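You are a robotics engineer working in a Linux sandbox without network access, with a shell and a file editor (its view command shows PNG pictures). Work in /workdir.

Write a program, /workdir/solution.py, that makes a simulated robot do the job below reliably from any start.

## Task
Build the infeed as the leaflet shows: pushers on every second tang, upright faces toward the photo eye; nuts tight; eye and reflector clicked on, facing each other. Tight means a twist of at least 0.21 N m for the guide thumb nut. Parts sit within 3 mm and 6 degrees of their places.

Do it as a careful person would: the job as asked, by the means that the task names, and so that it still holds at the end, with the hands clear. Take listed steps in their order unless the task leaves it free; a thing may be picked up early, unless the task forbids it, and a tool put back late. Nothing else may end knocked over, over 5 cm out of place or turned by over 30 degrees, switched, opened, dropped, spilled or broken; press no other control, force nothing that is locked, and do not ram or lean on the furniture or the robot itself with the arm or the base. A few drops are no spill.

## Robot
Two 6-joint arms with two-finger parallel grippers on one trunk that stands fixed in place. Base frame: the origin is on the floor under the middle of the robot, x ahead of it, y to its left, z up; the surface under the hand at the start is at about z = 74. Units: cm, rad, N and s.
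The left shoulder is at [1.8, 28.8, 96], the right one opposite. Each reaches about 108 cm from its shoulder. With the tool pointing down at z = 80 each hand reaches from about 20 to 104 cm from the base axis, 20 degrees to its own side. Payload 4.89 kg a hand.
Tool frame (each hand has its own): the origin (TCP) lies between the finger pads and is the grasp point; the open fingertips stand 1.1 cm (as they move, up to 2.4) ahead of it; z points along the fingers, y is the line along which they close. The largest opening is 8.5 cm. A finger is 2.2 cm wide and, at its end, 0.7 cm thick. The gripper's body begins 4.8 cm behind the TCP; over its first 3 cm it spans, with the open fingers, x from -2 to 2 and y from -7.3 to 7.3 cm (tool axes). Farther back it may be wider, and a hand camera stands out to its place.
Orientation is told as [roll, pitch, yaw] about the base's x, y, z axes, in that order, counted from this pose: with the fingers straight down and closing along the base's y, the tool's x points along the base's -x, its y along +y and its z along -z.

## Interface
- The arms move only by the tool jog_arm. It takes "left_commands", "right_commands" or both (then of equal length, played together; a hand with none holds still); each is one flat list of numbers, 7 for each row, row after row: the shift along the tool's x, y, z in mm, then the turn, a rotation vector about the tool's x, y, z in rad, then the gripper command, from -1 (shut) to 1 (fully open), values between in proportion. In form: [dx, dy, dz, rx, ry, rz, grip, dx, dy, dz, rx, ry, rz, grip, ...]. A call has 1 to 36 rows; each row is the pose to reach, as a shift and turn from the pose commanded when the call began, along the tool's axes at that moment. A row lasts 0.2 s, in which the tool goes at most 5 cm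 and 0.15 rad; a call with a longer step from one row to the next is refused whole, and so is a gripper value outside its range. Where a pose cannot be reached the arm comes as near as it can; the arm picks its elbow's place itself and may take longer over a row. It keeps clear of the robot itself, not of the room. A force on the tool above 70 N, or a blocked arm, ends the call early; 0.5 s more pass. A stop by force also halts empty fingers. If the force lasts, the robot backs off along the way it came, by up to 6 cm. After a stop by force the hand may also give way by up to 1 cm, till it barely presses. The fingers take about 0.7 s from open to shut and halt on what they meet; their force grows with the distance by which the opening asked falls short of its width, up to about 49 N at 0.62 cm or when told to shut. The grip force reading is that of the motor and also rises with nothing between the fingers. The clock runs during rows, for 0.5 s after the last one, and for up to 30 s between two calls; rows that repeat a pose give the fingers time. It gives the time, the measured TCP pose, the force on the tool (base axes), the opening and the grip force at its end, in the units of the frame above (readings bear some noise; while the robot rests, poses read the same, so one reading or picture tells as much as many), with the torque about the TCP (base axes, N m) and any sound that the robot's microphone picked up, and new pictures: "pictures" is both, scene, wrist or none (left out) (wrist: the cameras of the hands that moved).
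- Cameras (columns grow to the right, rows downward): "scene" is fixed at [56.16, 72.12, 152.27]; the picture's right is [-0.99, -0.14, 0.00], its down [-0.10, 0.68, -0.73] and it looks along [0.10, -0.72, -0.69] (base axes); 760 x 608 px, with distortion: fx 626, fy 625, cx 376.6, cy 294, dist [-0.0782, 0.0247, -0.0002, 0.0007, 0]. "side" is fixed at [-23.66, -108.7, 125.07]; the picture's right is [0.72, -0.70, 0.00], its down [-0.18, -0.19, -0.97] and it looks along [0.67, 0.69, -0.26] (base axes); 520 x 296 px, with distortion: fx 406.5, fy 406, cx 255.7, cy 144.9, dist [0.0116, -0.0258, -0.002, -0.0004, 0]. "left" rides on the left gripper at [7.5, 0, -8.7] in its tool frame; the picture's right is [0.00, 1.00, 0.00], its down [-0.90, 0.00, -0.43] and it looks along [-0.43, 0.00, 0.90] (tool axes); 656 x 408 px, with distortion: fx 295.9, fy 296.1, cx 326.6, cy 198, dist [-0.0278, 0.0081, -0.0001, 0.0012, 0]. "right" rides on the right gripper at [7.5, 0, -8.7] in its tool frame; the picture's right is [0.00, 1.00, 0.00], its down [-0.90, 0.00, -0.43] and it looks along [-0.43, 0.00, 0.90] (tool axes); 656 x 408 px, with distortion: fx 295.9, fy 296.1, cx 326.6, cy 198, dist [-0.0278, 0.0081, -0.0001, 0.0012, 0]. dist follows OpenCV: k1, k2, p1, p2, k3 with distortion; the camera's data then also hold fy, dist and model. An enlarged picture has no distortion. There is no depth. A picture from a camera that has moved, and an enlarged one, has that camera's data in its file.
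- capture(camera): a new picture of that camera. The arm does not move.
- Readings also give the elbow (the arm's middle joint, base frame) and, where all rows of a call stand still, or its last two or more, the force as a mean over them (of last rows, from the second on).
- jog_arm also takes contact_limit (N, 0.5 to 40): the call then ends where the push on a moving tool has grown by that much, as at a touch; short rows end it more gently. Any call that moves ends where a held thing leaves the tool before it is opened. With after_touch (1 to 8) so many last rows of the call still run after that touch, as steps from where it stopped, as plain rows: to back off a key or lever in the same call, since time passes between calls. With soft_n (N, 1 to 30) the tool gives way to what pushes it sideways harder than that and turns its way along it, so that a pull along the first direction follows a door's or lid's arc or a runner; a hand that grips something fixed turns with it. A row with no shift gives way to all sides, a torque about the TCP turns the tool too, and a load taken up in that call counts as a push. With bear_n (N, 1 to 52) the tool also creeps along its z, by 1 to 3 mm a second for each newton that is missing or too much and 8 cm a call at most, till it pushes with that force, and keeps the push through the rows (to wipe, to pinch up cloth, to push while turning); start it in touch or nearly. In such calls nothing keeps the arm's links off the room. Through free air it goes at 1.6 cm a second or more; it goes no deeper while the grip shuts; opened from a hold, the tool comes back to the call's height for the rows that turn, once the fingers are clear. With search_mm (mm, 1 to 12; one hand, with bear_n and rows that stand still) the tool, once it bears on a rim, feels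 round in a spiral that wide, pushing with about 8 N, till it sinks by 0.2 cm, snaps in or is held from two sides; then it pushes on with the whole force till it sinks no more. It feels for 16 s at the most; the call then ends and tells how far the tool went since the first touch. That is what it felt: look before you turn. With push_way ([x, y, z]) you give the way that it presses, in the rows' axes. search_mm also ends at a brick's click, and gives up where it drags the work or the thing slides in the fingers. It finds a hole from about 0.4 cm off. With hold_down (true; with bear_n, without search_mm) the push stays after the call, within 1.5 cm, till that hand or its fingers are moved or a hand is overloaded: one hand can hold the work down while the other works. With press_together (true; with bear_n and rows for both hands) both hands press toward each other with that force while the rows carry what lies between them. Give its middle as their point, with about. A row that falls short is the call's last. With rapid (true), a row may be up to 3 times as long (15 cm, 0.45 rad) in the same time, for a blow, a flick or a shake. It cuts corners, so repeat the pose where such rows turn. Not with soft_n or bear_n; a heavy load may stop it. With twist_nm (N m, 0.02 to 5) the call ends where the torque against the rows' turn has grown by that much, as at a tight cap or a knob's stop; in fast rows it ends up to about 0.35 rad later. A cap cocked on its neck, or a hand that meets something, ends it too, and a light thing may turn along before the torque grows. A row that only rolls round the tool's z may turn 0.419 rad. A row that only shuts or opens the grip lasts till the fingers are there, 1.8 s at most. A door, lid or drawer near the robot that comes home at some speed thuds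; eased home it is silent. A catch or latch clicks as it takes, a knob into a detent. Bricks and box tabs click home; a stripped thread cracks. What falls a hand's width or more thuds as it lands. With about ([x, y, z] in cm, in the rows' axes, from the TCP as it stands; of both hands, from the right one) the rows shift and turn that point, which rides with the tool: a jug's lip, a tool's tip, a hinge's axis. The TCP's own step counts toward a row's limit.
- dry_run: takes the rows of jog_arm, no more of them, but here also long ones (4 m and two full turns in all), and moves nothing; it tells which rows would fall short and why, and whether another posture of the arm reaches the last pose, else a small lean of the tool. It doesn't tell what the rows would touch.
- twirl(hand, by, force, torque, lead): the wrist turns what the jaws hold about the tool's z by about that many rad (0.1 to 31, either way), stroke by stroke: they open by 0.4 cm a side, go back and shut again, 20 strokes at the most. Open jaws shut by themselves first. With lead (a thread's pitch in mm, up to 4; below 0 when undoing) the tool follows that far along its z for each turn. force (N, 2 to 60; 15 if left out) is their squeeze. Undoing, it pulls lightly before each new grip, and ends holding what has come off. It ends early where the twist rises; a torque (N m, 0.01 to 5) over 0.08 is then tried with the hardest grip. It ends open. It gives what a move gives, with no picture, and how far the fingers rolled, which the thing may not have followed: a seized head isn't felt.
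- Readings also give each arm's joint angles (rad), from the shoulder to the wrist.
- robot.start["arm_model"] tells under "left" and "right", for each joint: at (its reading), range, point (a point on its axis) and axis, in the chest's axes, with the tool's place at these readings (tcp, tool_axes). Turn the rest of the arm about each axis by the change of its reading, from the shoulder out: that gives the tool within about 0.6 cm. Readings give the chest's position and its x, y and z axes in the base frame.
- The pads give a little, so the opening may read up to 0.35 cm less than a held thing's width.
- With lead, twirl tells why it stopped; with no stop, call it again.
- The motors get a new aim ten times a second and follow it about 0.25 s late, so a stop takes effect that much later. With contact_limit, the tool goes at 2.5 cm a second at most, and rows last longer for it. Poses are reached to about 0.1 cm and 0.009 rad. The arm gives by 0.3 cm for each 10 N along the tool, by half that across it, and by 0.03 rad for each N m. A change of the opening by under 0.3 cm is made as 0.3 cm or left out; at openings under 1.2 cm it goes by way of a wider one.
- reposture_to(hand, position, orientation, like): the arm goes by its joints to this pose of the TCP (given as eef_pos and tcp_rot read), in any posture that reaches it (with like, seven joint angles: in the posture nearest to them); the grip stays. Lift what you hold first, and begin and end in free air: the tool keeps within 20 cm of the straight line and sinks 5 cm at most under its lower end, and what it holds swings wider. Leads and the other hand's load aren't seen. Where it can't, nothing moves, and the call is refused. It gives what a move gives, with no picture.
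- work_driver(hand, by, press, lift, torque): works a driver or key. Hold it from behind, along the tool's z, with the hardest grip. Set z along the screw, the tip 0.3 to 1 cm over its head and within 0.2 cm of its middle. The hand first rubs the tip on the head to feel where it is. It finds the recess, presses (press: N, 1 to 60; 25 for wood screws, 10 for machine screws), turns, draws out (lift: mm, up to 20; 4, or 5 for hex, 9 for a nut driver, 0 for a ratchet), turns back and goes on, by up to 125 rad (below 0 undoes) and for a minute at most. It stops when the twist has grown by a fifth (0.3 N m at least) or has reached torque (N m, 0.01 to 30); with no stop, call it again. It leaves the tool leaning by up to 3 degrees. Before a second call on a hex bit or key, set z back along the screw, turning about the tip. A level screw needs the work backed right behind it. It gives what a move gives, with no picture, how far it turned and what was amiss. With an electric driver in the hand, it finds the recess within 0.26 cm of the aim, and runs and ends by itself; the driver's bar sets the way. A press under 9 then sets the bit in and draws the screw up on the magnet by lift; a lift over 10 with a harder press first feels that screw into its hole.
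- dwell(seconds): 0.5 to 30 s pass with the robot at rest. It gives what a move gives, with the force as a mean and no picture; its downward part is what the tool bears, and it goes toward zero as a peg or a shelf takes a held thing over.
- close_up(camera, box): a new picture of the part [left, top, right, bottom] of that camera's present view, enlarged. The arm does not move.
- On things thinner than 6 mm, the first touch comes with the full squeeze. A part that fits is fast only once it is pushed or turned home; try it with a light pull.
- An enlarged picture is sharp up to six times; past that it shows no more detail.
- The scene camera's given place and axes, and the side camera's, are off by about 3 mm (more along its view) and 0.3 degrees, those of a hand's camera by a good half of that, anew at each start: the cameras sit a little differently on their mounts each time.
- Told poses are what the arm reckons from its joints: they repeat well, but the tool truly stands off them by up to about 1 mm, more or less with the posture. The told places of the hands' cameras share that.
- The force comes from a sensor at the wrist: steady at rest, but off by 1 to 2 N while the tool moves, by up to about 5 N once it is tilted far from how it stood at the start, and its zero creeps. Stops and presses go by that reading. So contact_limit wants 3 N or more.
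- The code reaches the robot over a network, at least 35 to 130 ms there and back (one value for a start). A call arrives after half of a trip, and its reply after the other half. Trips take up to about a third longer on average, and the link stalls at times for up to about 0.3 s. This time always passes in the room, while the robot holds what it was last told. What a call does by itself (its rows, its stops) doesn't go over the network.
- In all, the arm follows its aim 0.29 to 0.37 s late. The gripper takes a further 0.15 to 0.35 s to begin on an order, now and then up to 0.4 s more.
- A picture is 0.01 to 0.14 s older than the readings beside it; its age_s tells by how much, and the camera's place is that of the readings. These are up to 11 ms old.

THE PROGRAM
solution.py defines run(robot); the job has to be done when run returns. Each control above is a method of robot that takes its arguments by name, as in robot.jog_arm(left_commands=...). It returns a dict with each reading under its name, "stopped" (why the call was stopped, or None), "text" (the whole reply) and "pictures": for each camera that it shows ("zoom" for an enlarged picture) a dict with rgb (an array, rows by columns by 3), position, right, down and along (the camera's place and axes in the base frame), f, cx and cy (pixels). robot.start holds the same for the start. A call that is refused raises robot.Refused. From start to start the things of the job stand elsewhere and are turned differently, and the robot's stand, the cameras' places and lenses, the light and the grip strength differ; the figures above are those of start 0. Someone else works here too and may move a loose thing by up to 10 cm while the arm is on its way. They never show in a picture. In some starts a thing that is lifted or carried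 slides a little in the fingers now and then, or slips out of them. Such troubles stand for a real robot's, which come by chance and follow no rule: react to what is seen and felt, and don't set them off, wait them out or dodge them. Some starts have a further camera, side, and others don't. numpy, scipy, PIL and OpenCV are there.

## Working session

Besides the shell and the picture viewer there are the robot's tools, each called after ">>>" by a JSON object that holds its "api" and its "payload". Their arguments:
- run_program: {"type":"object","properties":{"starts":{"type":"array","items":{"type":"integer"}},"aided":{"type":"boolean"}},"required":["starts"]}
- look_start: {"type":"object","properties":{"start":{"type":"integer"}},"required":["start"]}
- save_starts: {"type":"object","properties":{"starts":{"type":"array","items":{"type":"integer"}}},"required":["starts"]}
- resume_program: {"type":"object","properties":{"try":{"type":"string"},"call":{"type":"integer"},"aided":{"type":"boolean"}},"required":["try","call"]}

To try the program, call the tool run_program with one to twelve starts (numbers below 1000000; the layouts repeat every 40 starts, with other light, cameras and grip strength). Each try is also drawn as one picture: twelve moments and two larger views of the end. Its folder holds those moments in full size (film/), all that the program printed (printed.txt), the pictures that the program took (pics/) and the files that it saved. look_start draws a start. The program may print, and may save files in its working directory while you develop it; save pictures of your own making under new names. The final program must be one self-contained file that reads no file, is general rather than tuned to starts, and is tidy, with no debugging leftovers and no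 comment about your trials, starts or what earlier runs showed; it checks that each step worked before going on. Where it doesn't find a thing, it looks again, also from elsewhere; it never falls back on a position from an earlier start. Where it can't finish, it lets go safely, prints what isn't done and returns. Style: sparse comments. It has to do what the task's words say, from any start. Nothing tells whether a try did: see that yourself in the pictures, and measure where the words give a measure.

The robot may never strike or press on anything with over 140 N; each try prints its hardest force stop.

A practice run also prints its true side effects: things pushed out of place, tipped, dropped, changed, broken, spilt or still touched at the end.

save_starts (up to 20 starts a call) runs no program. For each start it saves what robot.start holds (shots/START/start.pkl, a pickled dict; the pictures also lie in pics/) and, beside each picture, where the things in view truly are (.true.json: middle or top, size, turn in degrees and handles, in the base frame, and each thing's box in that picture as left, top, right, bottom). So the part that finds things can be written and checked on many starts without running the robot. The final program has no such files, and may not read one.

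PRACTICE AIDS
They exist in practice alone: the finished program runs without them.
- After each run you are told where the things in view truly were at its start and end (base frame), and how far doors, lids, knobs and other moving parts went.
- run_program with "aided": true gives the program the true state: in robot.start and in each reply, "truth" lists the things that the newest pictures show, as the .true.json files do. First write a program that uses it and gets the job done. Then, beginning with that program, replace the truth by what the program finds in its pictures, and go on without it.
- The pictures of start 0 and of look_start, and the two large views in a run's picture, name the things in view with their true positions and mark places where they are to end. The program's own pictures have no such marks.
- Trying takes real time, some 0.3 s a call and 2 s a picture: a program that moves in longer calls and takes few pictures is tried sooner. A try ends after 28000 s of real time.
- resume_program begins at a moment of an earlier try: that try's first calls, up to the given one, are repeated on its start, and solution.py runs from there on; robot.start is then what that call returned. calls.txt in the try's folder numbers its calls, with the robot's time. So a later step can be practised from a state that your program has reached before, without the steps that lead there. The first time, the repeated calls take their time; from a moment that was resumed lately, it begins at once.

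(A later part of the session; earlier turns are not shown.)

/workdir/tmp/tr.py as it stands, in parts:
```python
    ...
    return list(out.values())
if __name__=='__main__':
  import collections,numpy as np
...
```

View /workdir/tmp/m0.png

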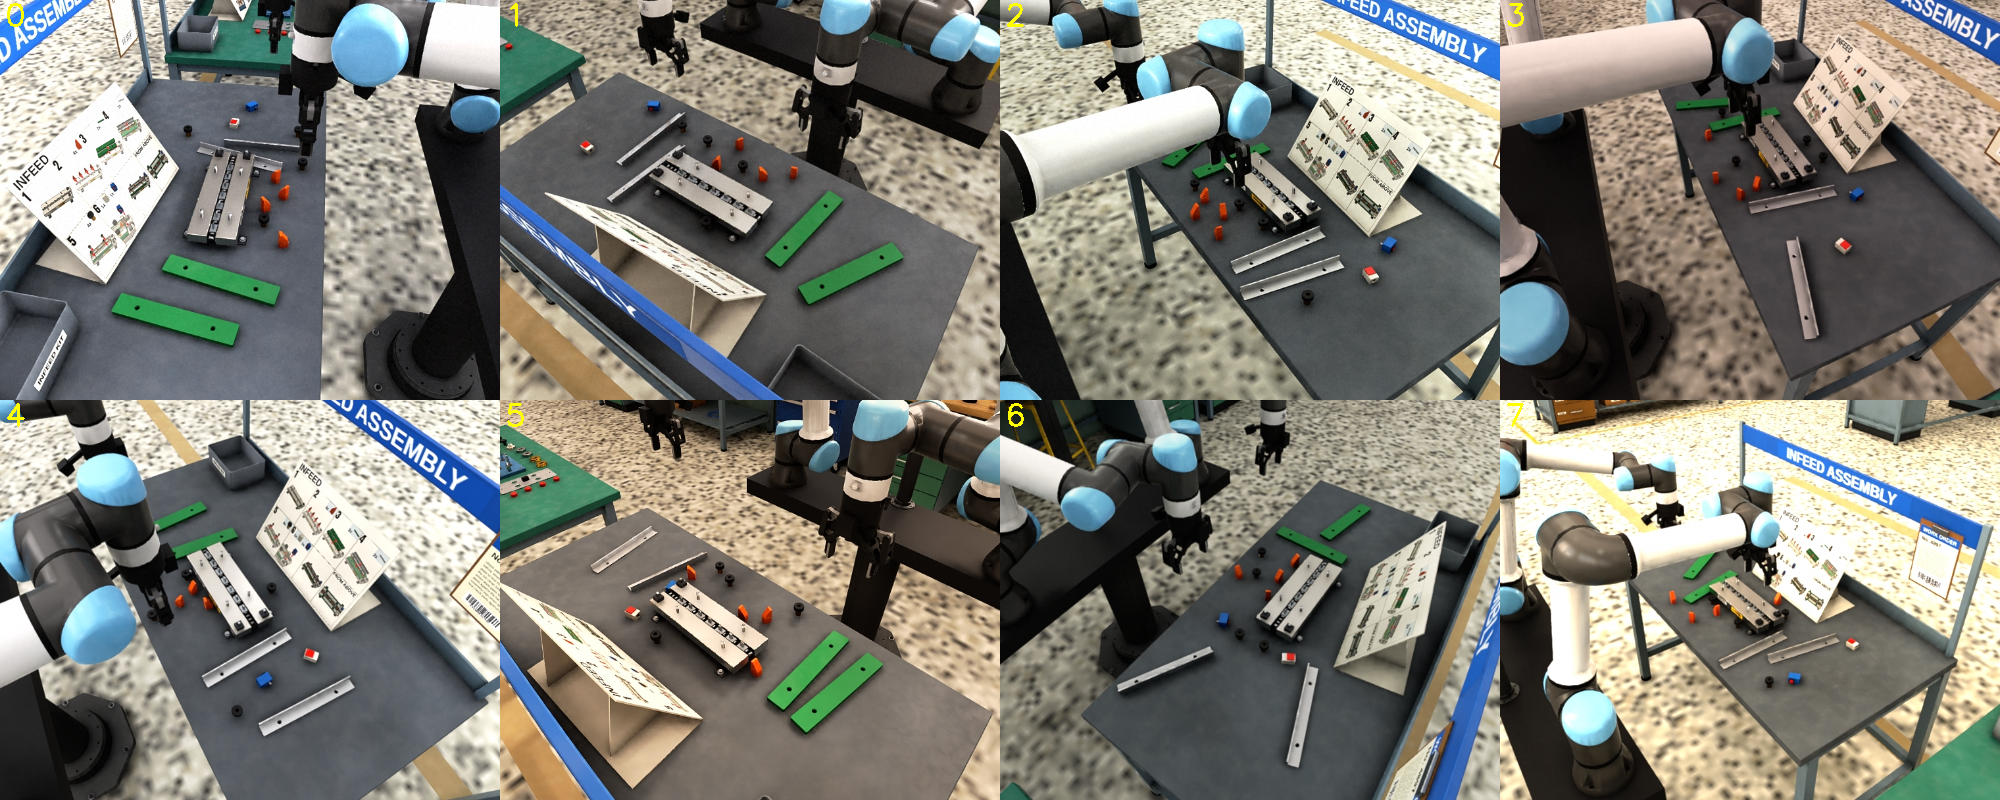

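View /workdir/tmp/m8.png

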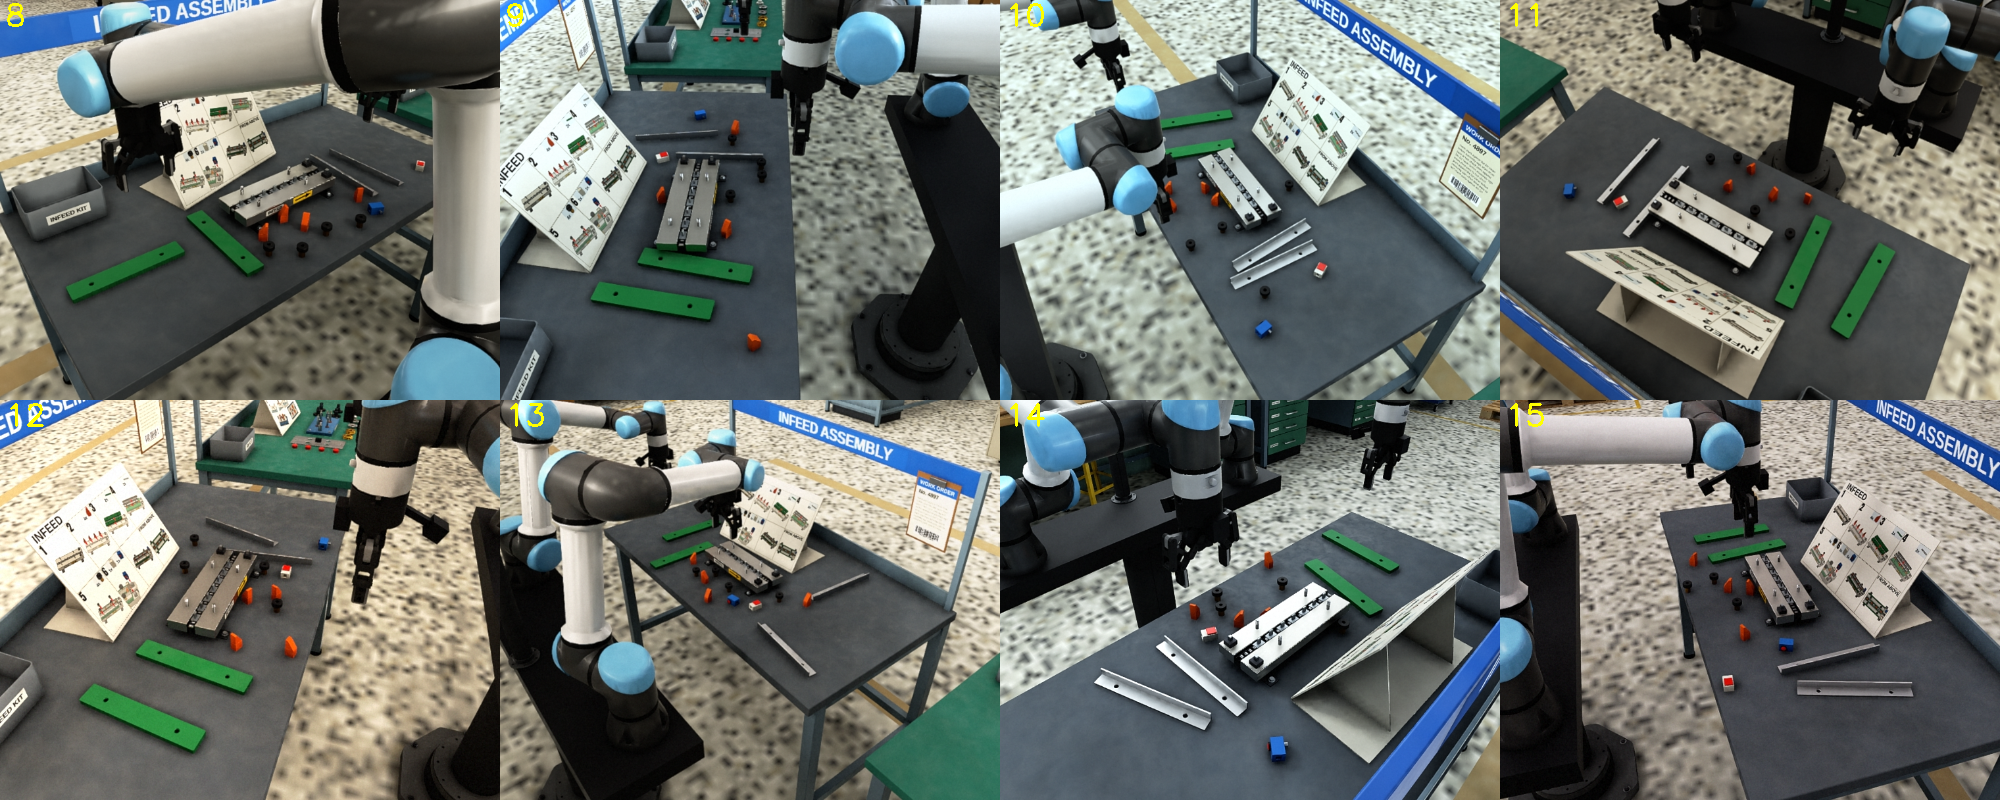

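```bash
cd /workdir; mkdir -p dev; cat > dev/base0.py <<'E'
import numpy as np, cv2, pickle
from scipy.spatial.transform import Rotation as Rot
R0=np.diag([-1.,1,-1])
def rpy2R(r): return Rot.from_euler('xyz',r).as_matrix()@R0
def down(yaw=0,pitch=0,roll=0): return rpy2R([roll,pitch,yaw])
class Bot:
    def __init__(s,robot):
        s.r=robot; s.last=robot.start; s.grip={'left':1.,'right':1.}; s.n=0
    def pose(s,h):
        return np.array(s.last[h+'_eef_pos'],float), rpy2R(s.last[h+'_tcp_rot'])
    def move(s,h,p,R=None,grip=None,step=4.0,astep=0.14,hold=0,**kw):
        p=np.array(p,float)
        while True:
            p0,Ra=s.pose(h)
            if R is None: R=Ra
            if grip is not None: s.grip[h]=grip
            d=Ra.T@(p-p0); w=Rot.from_matrix(Ra.T@R).as_rotvec()
            n=max(1,int(np.ceil(max(np.linalg.norm(d)/step,np.linalg.norm(w)/astep))))
            m=min(n,36-hold)
            rows=[]
            for i in list(range(1,m+1))+[m]*hold:
                rows+=list(d*10*i/n)+list(w*i/n)+[s.grip[h]]
            s.last=s.r.jog_arm(**{h+'_commands':[float(x) for x in rows]},**kw)
            if m==n or s.last['stopped']: return s.last
    def shot(s,cam,name,box=None):
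        r=s.r.capture(camera=cam) if box is None else s.r.close_up(camera=cam,box=box)
        p=list(r['pictures'].values())[0]
        pickle.dump(p,open(name+'.pkl','wb'))
        cv2.imwrite(name+'.png',p['rgb'][:,:,::-1])
        return p
E
cat dev/base0.py > solution.py; cat >> solution.py <<'E'
def run(robot):
    b=Bot(robot)
    r=b.move('left',[72,-2,103],down(0,-0.6))
    print(r['text'])
    b.shot('left','leaf')
    k=0
    for y in (0,100,200):
        for x in (120,260,400):
            b.shot('left',f'leaf{k}',[x,y,x+160,y+110]); k+=1
    r=b.move('left',[66,-5,100],down(0,0.3))
    b.shot('left','conv')
    r=robot.close_up(camera='left',box=[200,100,400,300]); print(r['text'], {k:(v if k!='rgb' else v.shape) for k,v in r['pictures']['zoom'].items()})
E
```

```text
(no output)
```

>>> {"api": "run_program", "payload": {"starts": [0]}}

```text
start 0: the program ran to its end; ended at 6 s after 14 calls; force stops 0; side effects: none; picture: runs/004_start0/film.png
truly, at the start (base frame, cm): chain pusher middle [62.6, -3.7, 76.3], turned 34.0 degrees; chain pusher middle [57.1, 7.7, 76.3], turned 16.0 degrees; chain pusher middle [61.2, -15.4, 76.3], turned 132.0 degrees; chain pusher middle [58.4, -9.0, 76.3], turned 151.0 degrees; wear strip middle [70.2, 20.1, 74.6], turned -11.0 degrees; side guide middle [73.1, -23.5, 75.0], turned 166.0 degrees; wear strip middle [77.7, 31.3, 74.6], turned 173.0 degrees; side guide middle [65.4, -31.5, 75.0], turned -1.0 degrees; guide thumb nut middle [62.5, 1.8, 75.6], turned -24.0 degrees; guide thumb nut middle [91.3, -33.7, 75.6], turned 9.0 degrees; guide thumb nut middle [56.1, -38.4, 75.6], turned 169.0 degrees; guide thumb nut middle [54.0, -22.1, 75.6], turned 52.0 degrees; photo eye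 middle [73.0, -52.1, 75.2], turned -130.0 degrees; reflector middle [77.5, -41.4, 75.1], turned 175.0 degrees
truly, at the end (base frame, cm): chain pusher middle [62.6, -3.7, 76.3], turned 34.0 degrees; chain pusher middle [57.1, 7.7, 76.3], turned 16.0 degrees; chain pusher middle [61.2, -15.4, 76.3], turned 132.0 degrees; chain pusher middle [58.4, -9.0, 76.3], turned 151.0 degrees; wear strip middle [70.2, 20.1, 74.6], turned -11.0 degrees; side guide middle [73.1, -23.5, 75.0], turned 166.0 degrees; wear strip middle [77.7, 31.3, 74.6], turned 173.0 degrees; side guide middle [65.4, -31.5, 75.0], turned -1.0 degrees; guide thumb nut middle [62.5, 1.8, 75.6], turned -24.0 degrees; guide thumb nut middle [91.3, -33.7, 75.6], turned 9.0 degrees; guide thumb nut middle [56.1, -38.4, 75.6], turned 169.0 degrees; guide thumb nut middle [54.0, -22.1, 75.6], turned 52.0 degrees; photo eye middle [73.0, -52.1, 75.2], turned -130.0 degrees; reflector middle [77.5, -41.4, 75.1], turned 175.0 degrees; leaflet middle [102.1, 3.0, 87.3], turned -98.0 degrees
time_s: 2.0
left_eef_pos: [71.95, -1.96, 103.06]
left_tcp_rot: [0.0, -0.597, 0.004]
left_force: [-0.7, -0.6, -1.3]
left_ft_torque: [0.03, -0.18, 0.05]
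left_finger_gap: 8.53
left_finger_force: 0.0
left_joint angles: [0.501, 0.545, 0.0, 1.403, 2.484, 1.847, 0.429]
left_elbow: [25.0, 30.78, 132.39]
right_eef_pos: [65.37, -46.14, 101.47]
right_tcp_rot: [0.0, -0.002, -0.002]
right_force: [0.4, -0.2, -0.4]
right_ft_torque: [0.02, 0.06, 0.0]
right_finger_gap: 8.53
right_finger_force: 0.0
right_joint angles: [-0.297, 0.25, 0.0, 1.62, 1.869, 1.571, -0.295]
right_elbow: [16.19, -44.4, 137.18]
left joints allow a turn about the tool's z of: [3.491, -2.618]
chest position: [-0.0, -0.02, 96.01]
chest axes: [[1.0, -0.0001, 0.0], [0.0001, 1.0, 0.0001], [0.0, -0.0001, 1.0]]
2.04 times; it has an f, cx and cy of its own {'position': array([ 61.35,  -5.02, 110.32]), 'right': array([0.0011, 1.    , 0.0047]), 'down': array([ 0.989 , -0.0017,  0.1479]), 'along': array([ 0.1479,  0.0045, -0.989 ]), 'f': 604.0, 'cx': 383.3, 'cy': 201.4, 'age_s': 0.027, 'rgb': (412, 656, 3)}
```

```bash
cd /workdir; ls runs/004_start0 runs/004_start0/*/; cat runs/004_start0/calls.txt | cut -c1-200; cd runs/004_start0; python3 -c "
import cv2,numpy as np,glob
f=lambda k:cv2.imread(glob.glob(f'**/leaf{k}.png',recursive=True)[0])
cv2.imwrite('../../tmp/leafm.png',np.vstack([np.hstack([f(3*i+j) for j in range(3)]) for i in range(3)]))
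"
```

```text
runs/004_start0:
calls.txt
conv.pkl
conv.png
film
film.png
leaf.pkl
leaf.png
leaf0.pkl
leaf0.png
leaf1.pkl
leaf1.png
leaf2.pkl
leaf2.png
leaf3.pkl
leaf3.png
leaf4.pkl
leaf4.png
leaf5.pkl
leaf5.png
leaf6.pkl
leaf6.png
leaf7.pkl
leaf7.png
leaf8.pkl
leaf8.png
pics
printed.txt
solution.py

runs/004_start0/film/:
00_0s.png
01_0s.png
02_0s.png
03_6s.png
04_6s.png
05_6s.png
06_6s.png
07_6s.png
08_6s.png
09_6s.png
10_6s.png
11_6s.png

runs/004_start0/pics/:
000_left.json
000_left.png
000_right.json
000_right.png
000_scene.json
000_scene.png
000_side.json
000_side.png
002_left.json
002_left.png
003_zoom.json
003_zoom.png
004_zoom.json
004_zoom.png
005_zoom.json
005_zoom.png
006_zoom.json
006_zoom.png
007_zoom.json
007_zoom.png
008_zoom.json
008_zoom.png
009_zoom.json
009_zoom.png
010_zoom.json
010_zoom.png
011_zoom.json
011_zoom.png
014_left.json
014_left.png
015_zoom.json
015_zoom.png
1 2.0 s jog_arm
2 2.1 s capture
3 2.3 s close_up
4 2.4 s close_up
5 2.6 s close_up
6 2.8 s close_up
7 2.9 s close_up
8 3.1 s close_up
9 3.3 s close_up
10 3.4 s close_up
11 3.6 s close_up
12 5.8 s jog_arm
13 6.0 s capture
14 6.1 s close_up
```

View /workdir/tmp/leafm.png

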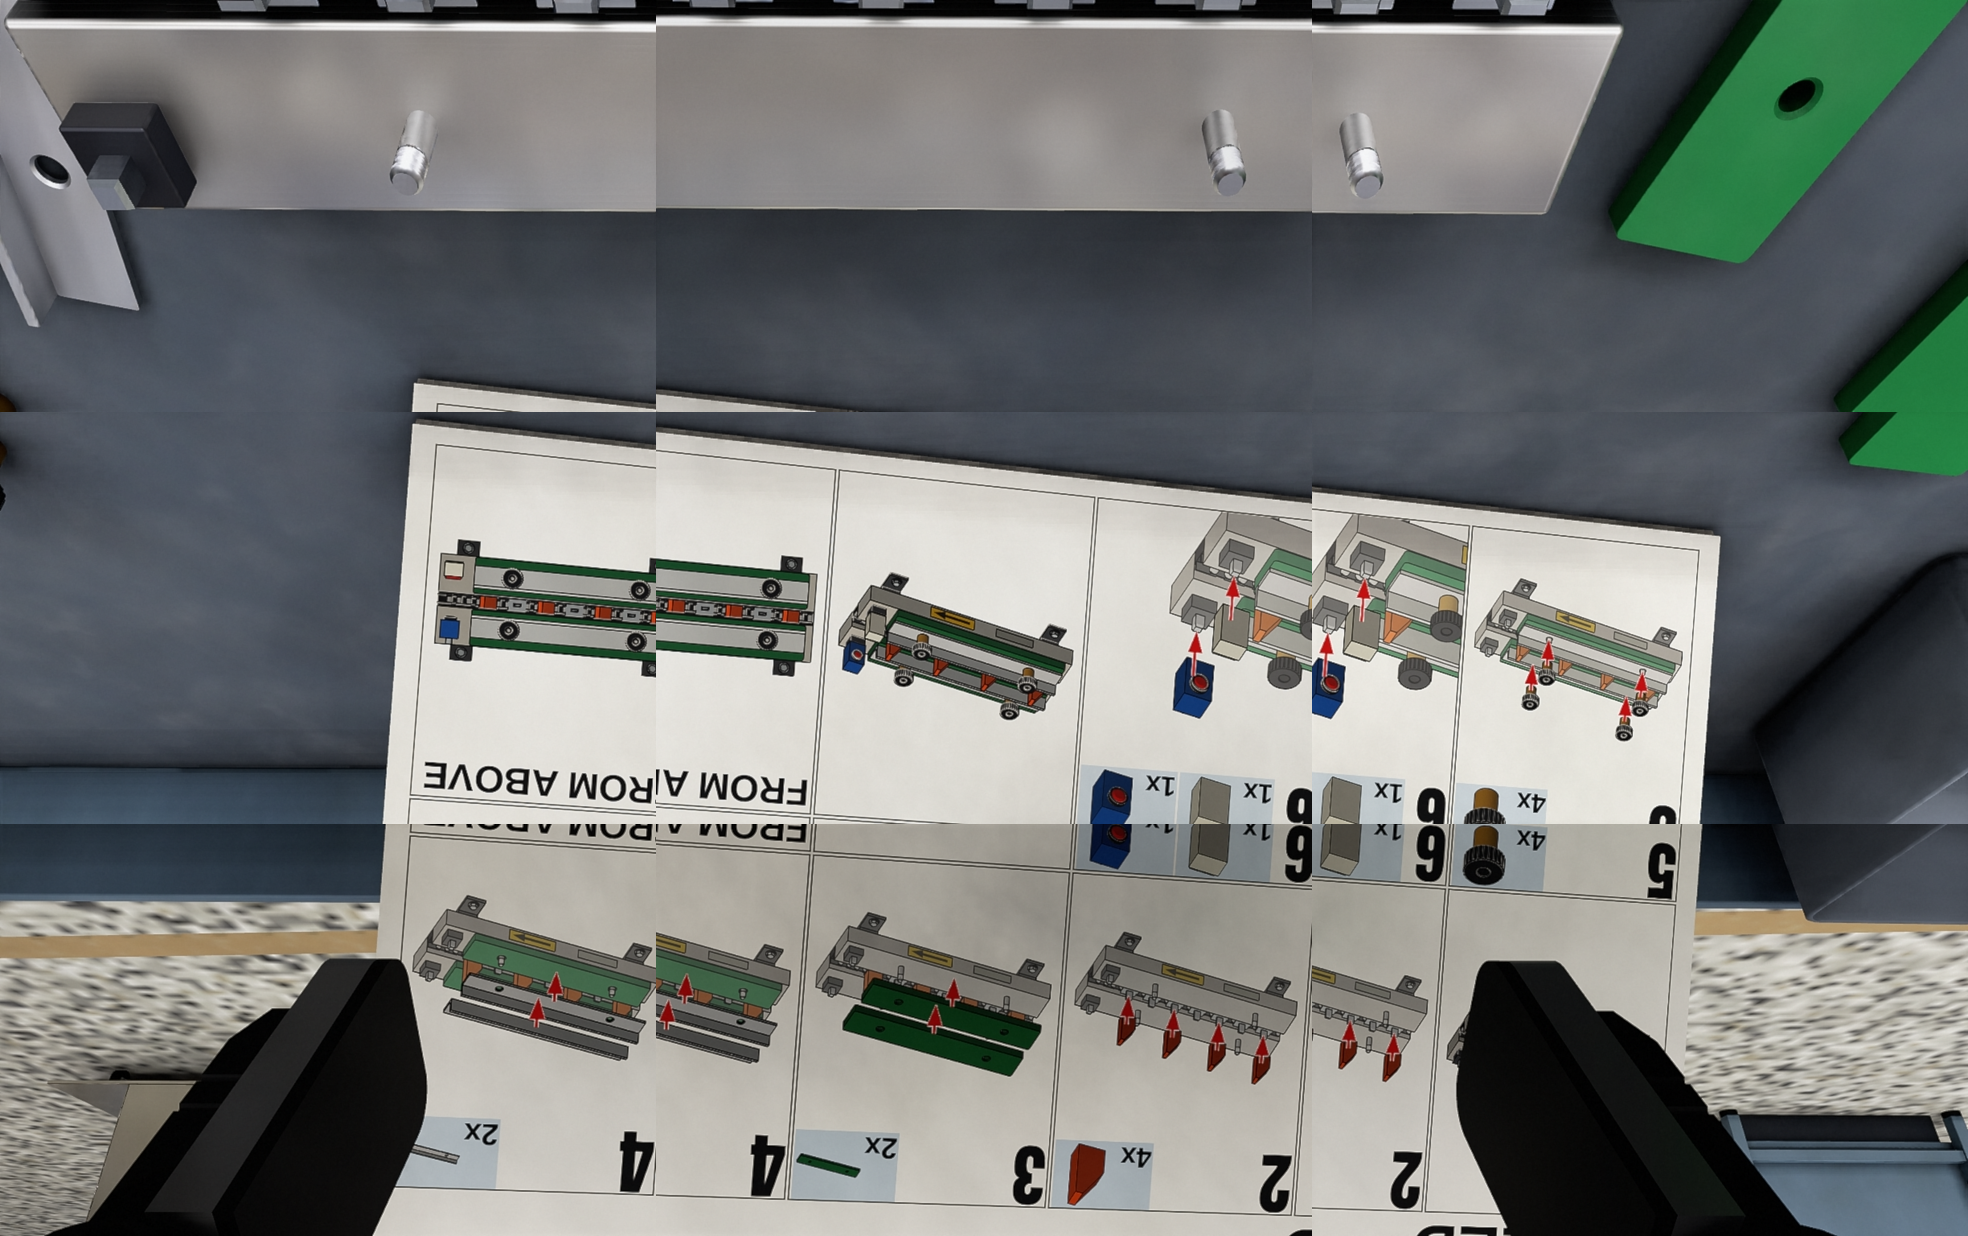

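```bash
cd /workdir; cat >> dev/base0.py <<'E'
    def proj(s,cam,P):
        d=np.array(P,float)-cam['position']; z=d@cam['along']
        x,y=d@cam['right']/z,d@cam['down']/z
        k=cam.get('dist',np.zeros(5)); r2=x*x+y*y; g=1+k[0]*r2+k[1]*r2*r2
        return cam['cx']+cam['f']*x*g,cam['cy']+cam.get('fy',cam['f'])*y*g
    def cam(s,h):
        p,R=s.pose(h); c=dict(s.r.start['pictures'][h])
        c['position']=p+R@[7.5,0,-8.7]; c['right']=R@[0,1,0]; c['down']=R@[-.9025,0,-.4307]; c['along']=R@[-.4307,0,.9025]
        return c
    def zoom(s,h,P,name,z=6):
        u,v=s.proj(s.cam(h),P); w,hh=328/z,204/z
        u=np.clip(u,w,656-w); v=np.clip(v,hh,408-hh)
        return s.shot(h,name,[float(u-w),float(v-hh),float(u+w),float(v+hh)])
    def aim(s,h,P,dist,yaw,tilt):
        "camera looks at P from dist; tilt = lean of the view from straight down"
        R=down(yaw,0.445-tilt)
        al=R@[-.4307,0,.9025]; 
        return s.move(h,np.array(P)-dist*al-R@[7.5,0,-8.7],R)
E
cat dev/base0.py > solution.py; cat >> solution.py <<'E'
def run(robot):
    b=Bot(robot)
    r=b.move('left',[76,2,102],down(-0.14,-0.6))
    b.shot('left','leaf')
    k=0
    for y in (90,190):
        for x in (195,265,335,405):
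            b.shot('left',f'leaf{k}',[x-20,y,x+90,y+110]); k+=1
    b.move('left',[66,-5,100],down(0,0.3))
    b.aim('left',[73,-5,78],24,0,0.0)
    b.shot('left','conv')
    for k,y in enumerate((-20,-12,-4,4)):
        b.zoom('left',[73,y,78],f'conv{k}',4)
    b.aim('left',[73,-5,78],24,0,0.9)
    b.shot('left','convs')
    for k,y in enumerate((-20,-12,-4,4)):
        b.zoom('left',[73,y,78],f'convs{k}',4)
    b.move('left',[60,30,100],down())
    for n,P in dict(eye=[73,-52.1,75.2],refl=[77.5,-41.4,75.1],nut=[56.1,-38.4,75.6],push=[58.4,-9,76.3],guide=[72,-31.5,75]).items():
        for k,(yaw,t) in enumerate([(0,0),(0,0.8),(1.5,0.8),(-1.5,0.8)]):
            b.aim('right',P,26,yaw,t)
            b.zoom('right',P,f'{n}{k}')
E
```

```text
(no output)
```

>>> {"api": "run_program", "payload": {"starts": [0]}}

```text
start 0: the program ran to its end; ended at 84 s after 64 calls; force stops 0; side effects: none; picture: runs/005_start0/film.png
truly, at the start (base frame, cm): chain pusher middle [62.6, -3.7, 76.3], turned 34.0 degrees; chain pusher middle [57.1, 7.7, 76.3], turned 16.0 degrees; chain pusher middle [61.2, -15.4, 76.3], turned 132.0 degrees; chain pusher middle [58.4, -9.0, 76.3], turned 151.0 degrees; wear strip middle [70.2, 20.1, 74.6], turned -11.0 degrees; side guide middle [73.1, -23.5, 75.0], turned 166.0 degrees; wear strip middle [77.7, 31.3, 74.6], turned 173.0 degrees; side guide middle [65.4, -31.5, 75.0], turned -1.0 degrees; guide thumb nut middle [62.5, 1.8, 75.6], turned -24.0 degrees; guide thumb nut middle [91.3, -33.7, 75.6], turned 9.0 degrees; guide thumb nut middle [56.1, -38.4, 75.6], turned 169.0 degrees; guide thumb nut middle [54.0, -22.1, 75.6], turned 52.0 degrees; photo eye middle [73.0, -52.1, 75.2], turned -130.0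 degrees; reflector middle [77.5, -41.4, 75.1], turned 175.0 degrees
truly, at the end (base frame, cm): chain pusher middle [62.6, -3.7, 76.3], turned 34.0 degrees; chain pusher middle [57.1, 7.7, 76.3], turned 16.0 degrees; chain pusher middle [61.2, -15.4, 76.3], turned 132.0 degrees; chain pusher middle [58.4, -9.0, 76.3], turned 151.0 degrees; wear strip middle [70.2, 20.1, 74.6], turned -11.0 degrees; side guide middle [73.1, -23.5, 75.0], turned 166.0 degrees; wear strip middle [77.7, 31.3, 74.6], turned 173.0 degrees; side guide middle [65.4, -31.5, 75.0], turned -1.0 degrees; guide thumb nut middle [62.5, 1.8, 75.6], turned -24.0 degrees; guide thumb nut middle [91.3, -33.7, 75.6], turned 9.0 degrees; guide thumb nut middle [56.1, -38.4, 75.6], turned 169.0 degrees; guide thumb nut middle [54.0, -22.1, 75.6], turned 52.0 degrees; photo eye middle [73.0, -52.1, 75.2], turned -130.0 degrees; reflector middle [77.5, -41.4, 75.1], turned 175.0 degrees; leaflet middle [102.1, 3.0, 87.3], turned -98.0 degrees
```

```bash
cd /workdir; cat > tmp/tile.py <<'E'
import cv2,numpy as np,sys
def tile(files,cols,out,rot=False,scale=1.0,label=False):
    ims=[cv2.imread(f) if isinstance(f,str) else f for f in files]
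    if rot: ims=[i[::-1,::-1] for i in ims]
    if scale!=1: ims=[cv2.resize(i,None,fx=scale,fy=scale,interpolation=cv2.INTER_AREA) for i in ims]
    H=max(i.shape[0] for i in ims); W=max(i.shape[1] for i in ims)
    rows=-(-len(ims)//cols)
    o=np.zeros((rows*H,cols*W,3),np.uint8)
    for k,i in enumerate(ims):
        o[k//cols*H:k//cols*H+i.shape[0],k%cols*W:k%cols*W+i.shape[1]]=i
        if label and isinstance(files[k],str): cv2.putText(o,files[k].split('/')[-1][:-4],(k%cols*W+3,k//cols*H+14),0,0.5,(0,255,255),1)
    cv2.imwrite(out,o)
if __name__=='__main__':
    tile(sys.argv[4:],int(sys.argv[2]),sys.argv[1],scale=float(sys.argv[3]),label=True)
E
cd runs/005_start0; python3 -c "
import sys; sys.path.insert(0,'../../tmp')
from tile import tile
tile([f'leaf{k}.png' for k in (7,6,5,4,3,2,1,0)],4,'../../tmp/a.png',rot=True)
tile([f'conv{k}.png' for k in range(4)]+[f'convs{k}.png' for k in range(4)]+['conv.png'],3,'../../tmp/b.png')
tile([f'{n}{k}.png' for n in ('eye','refl','nut','push','guide') for k in range(4)],4,'../../tmp/c.png',scale=0.75)
"
```

```text
(no output)
```

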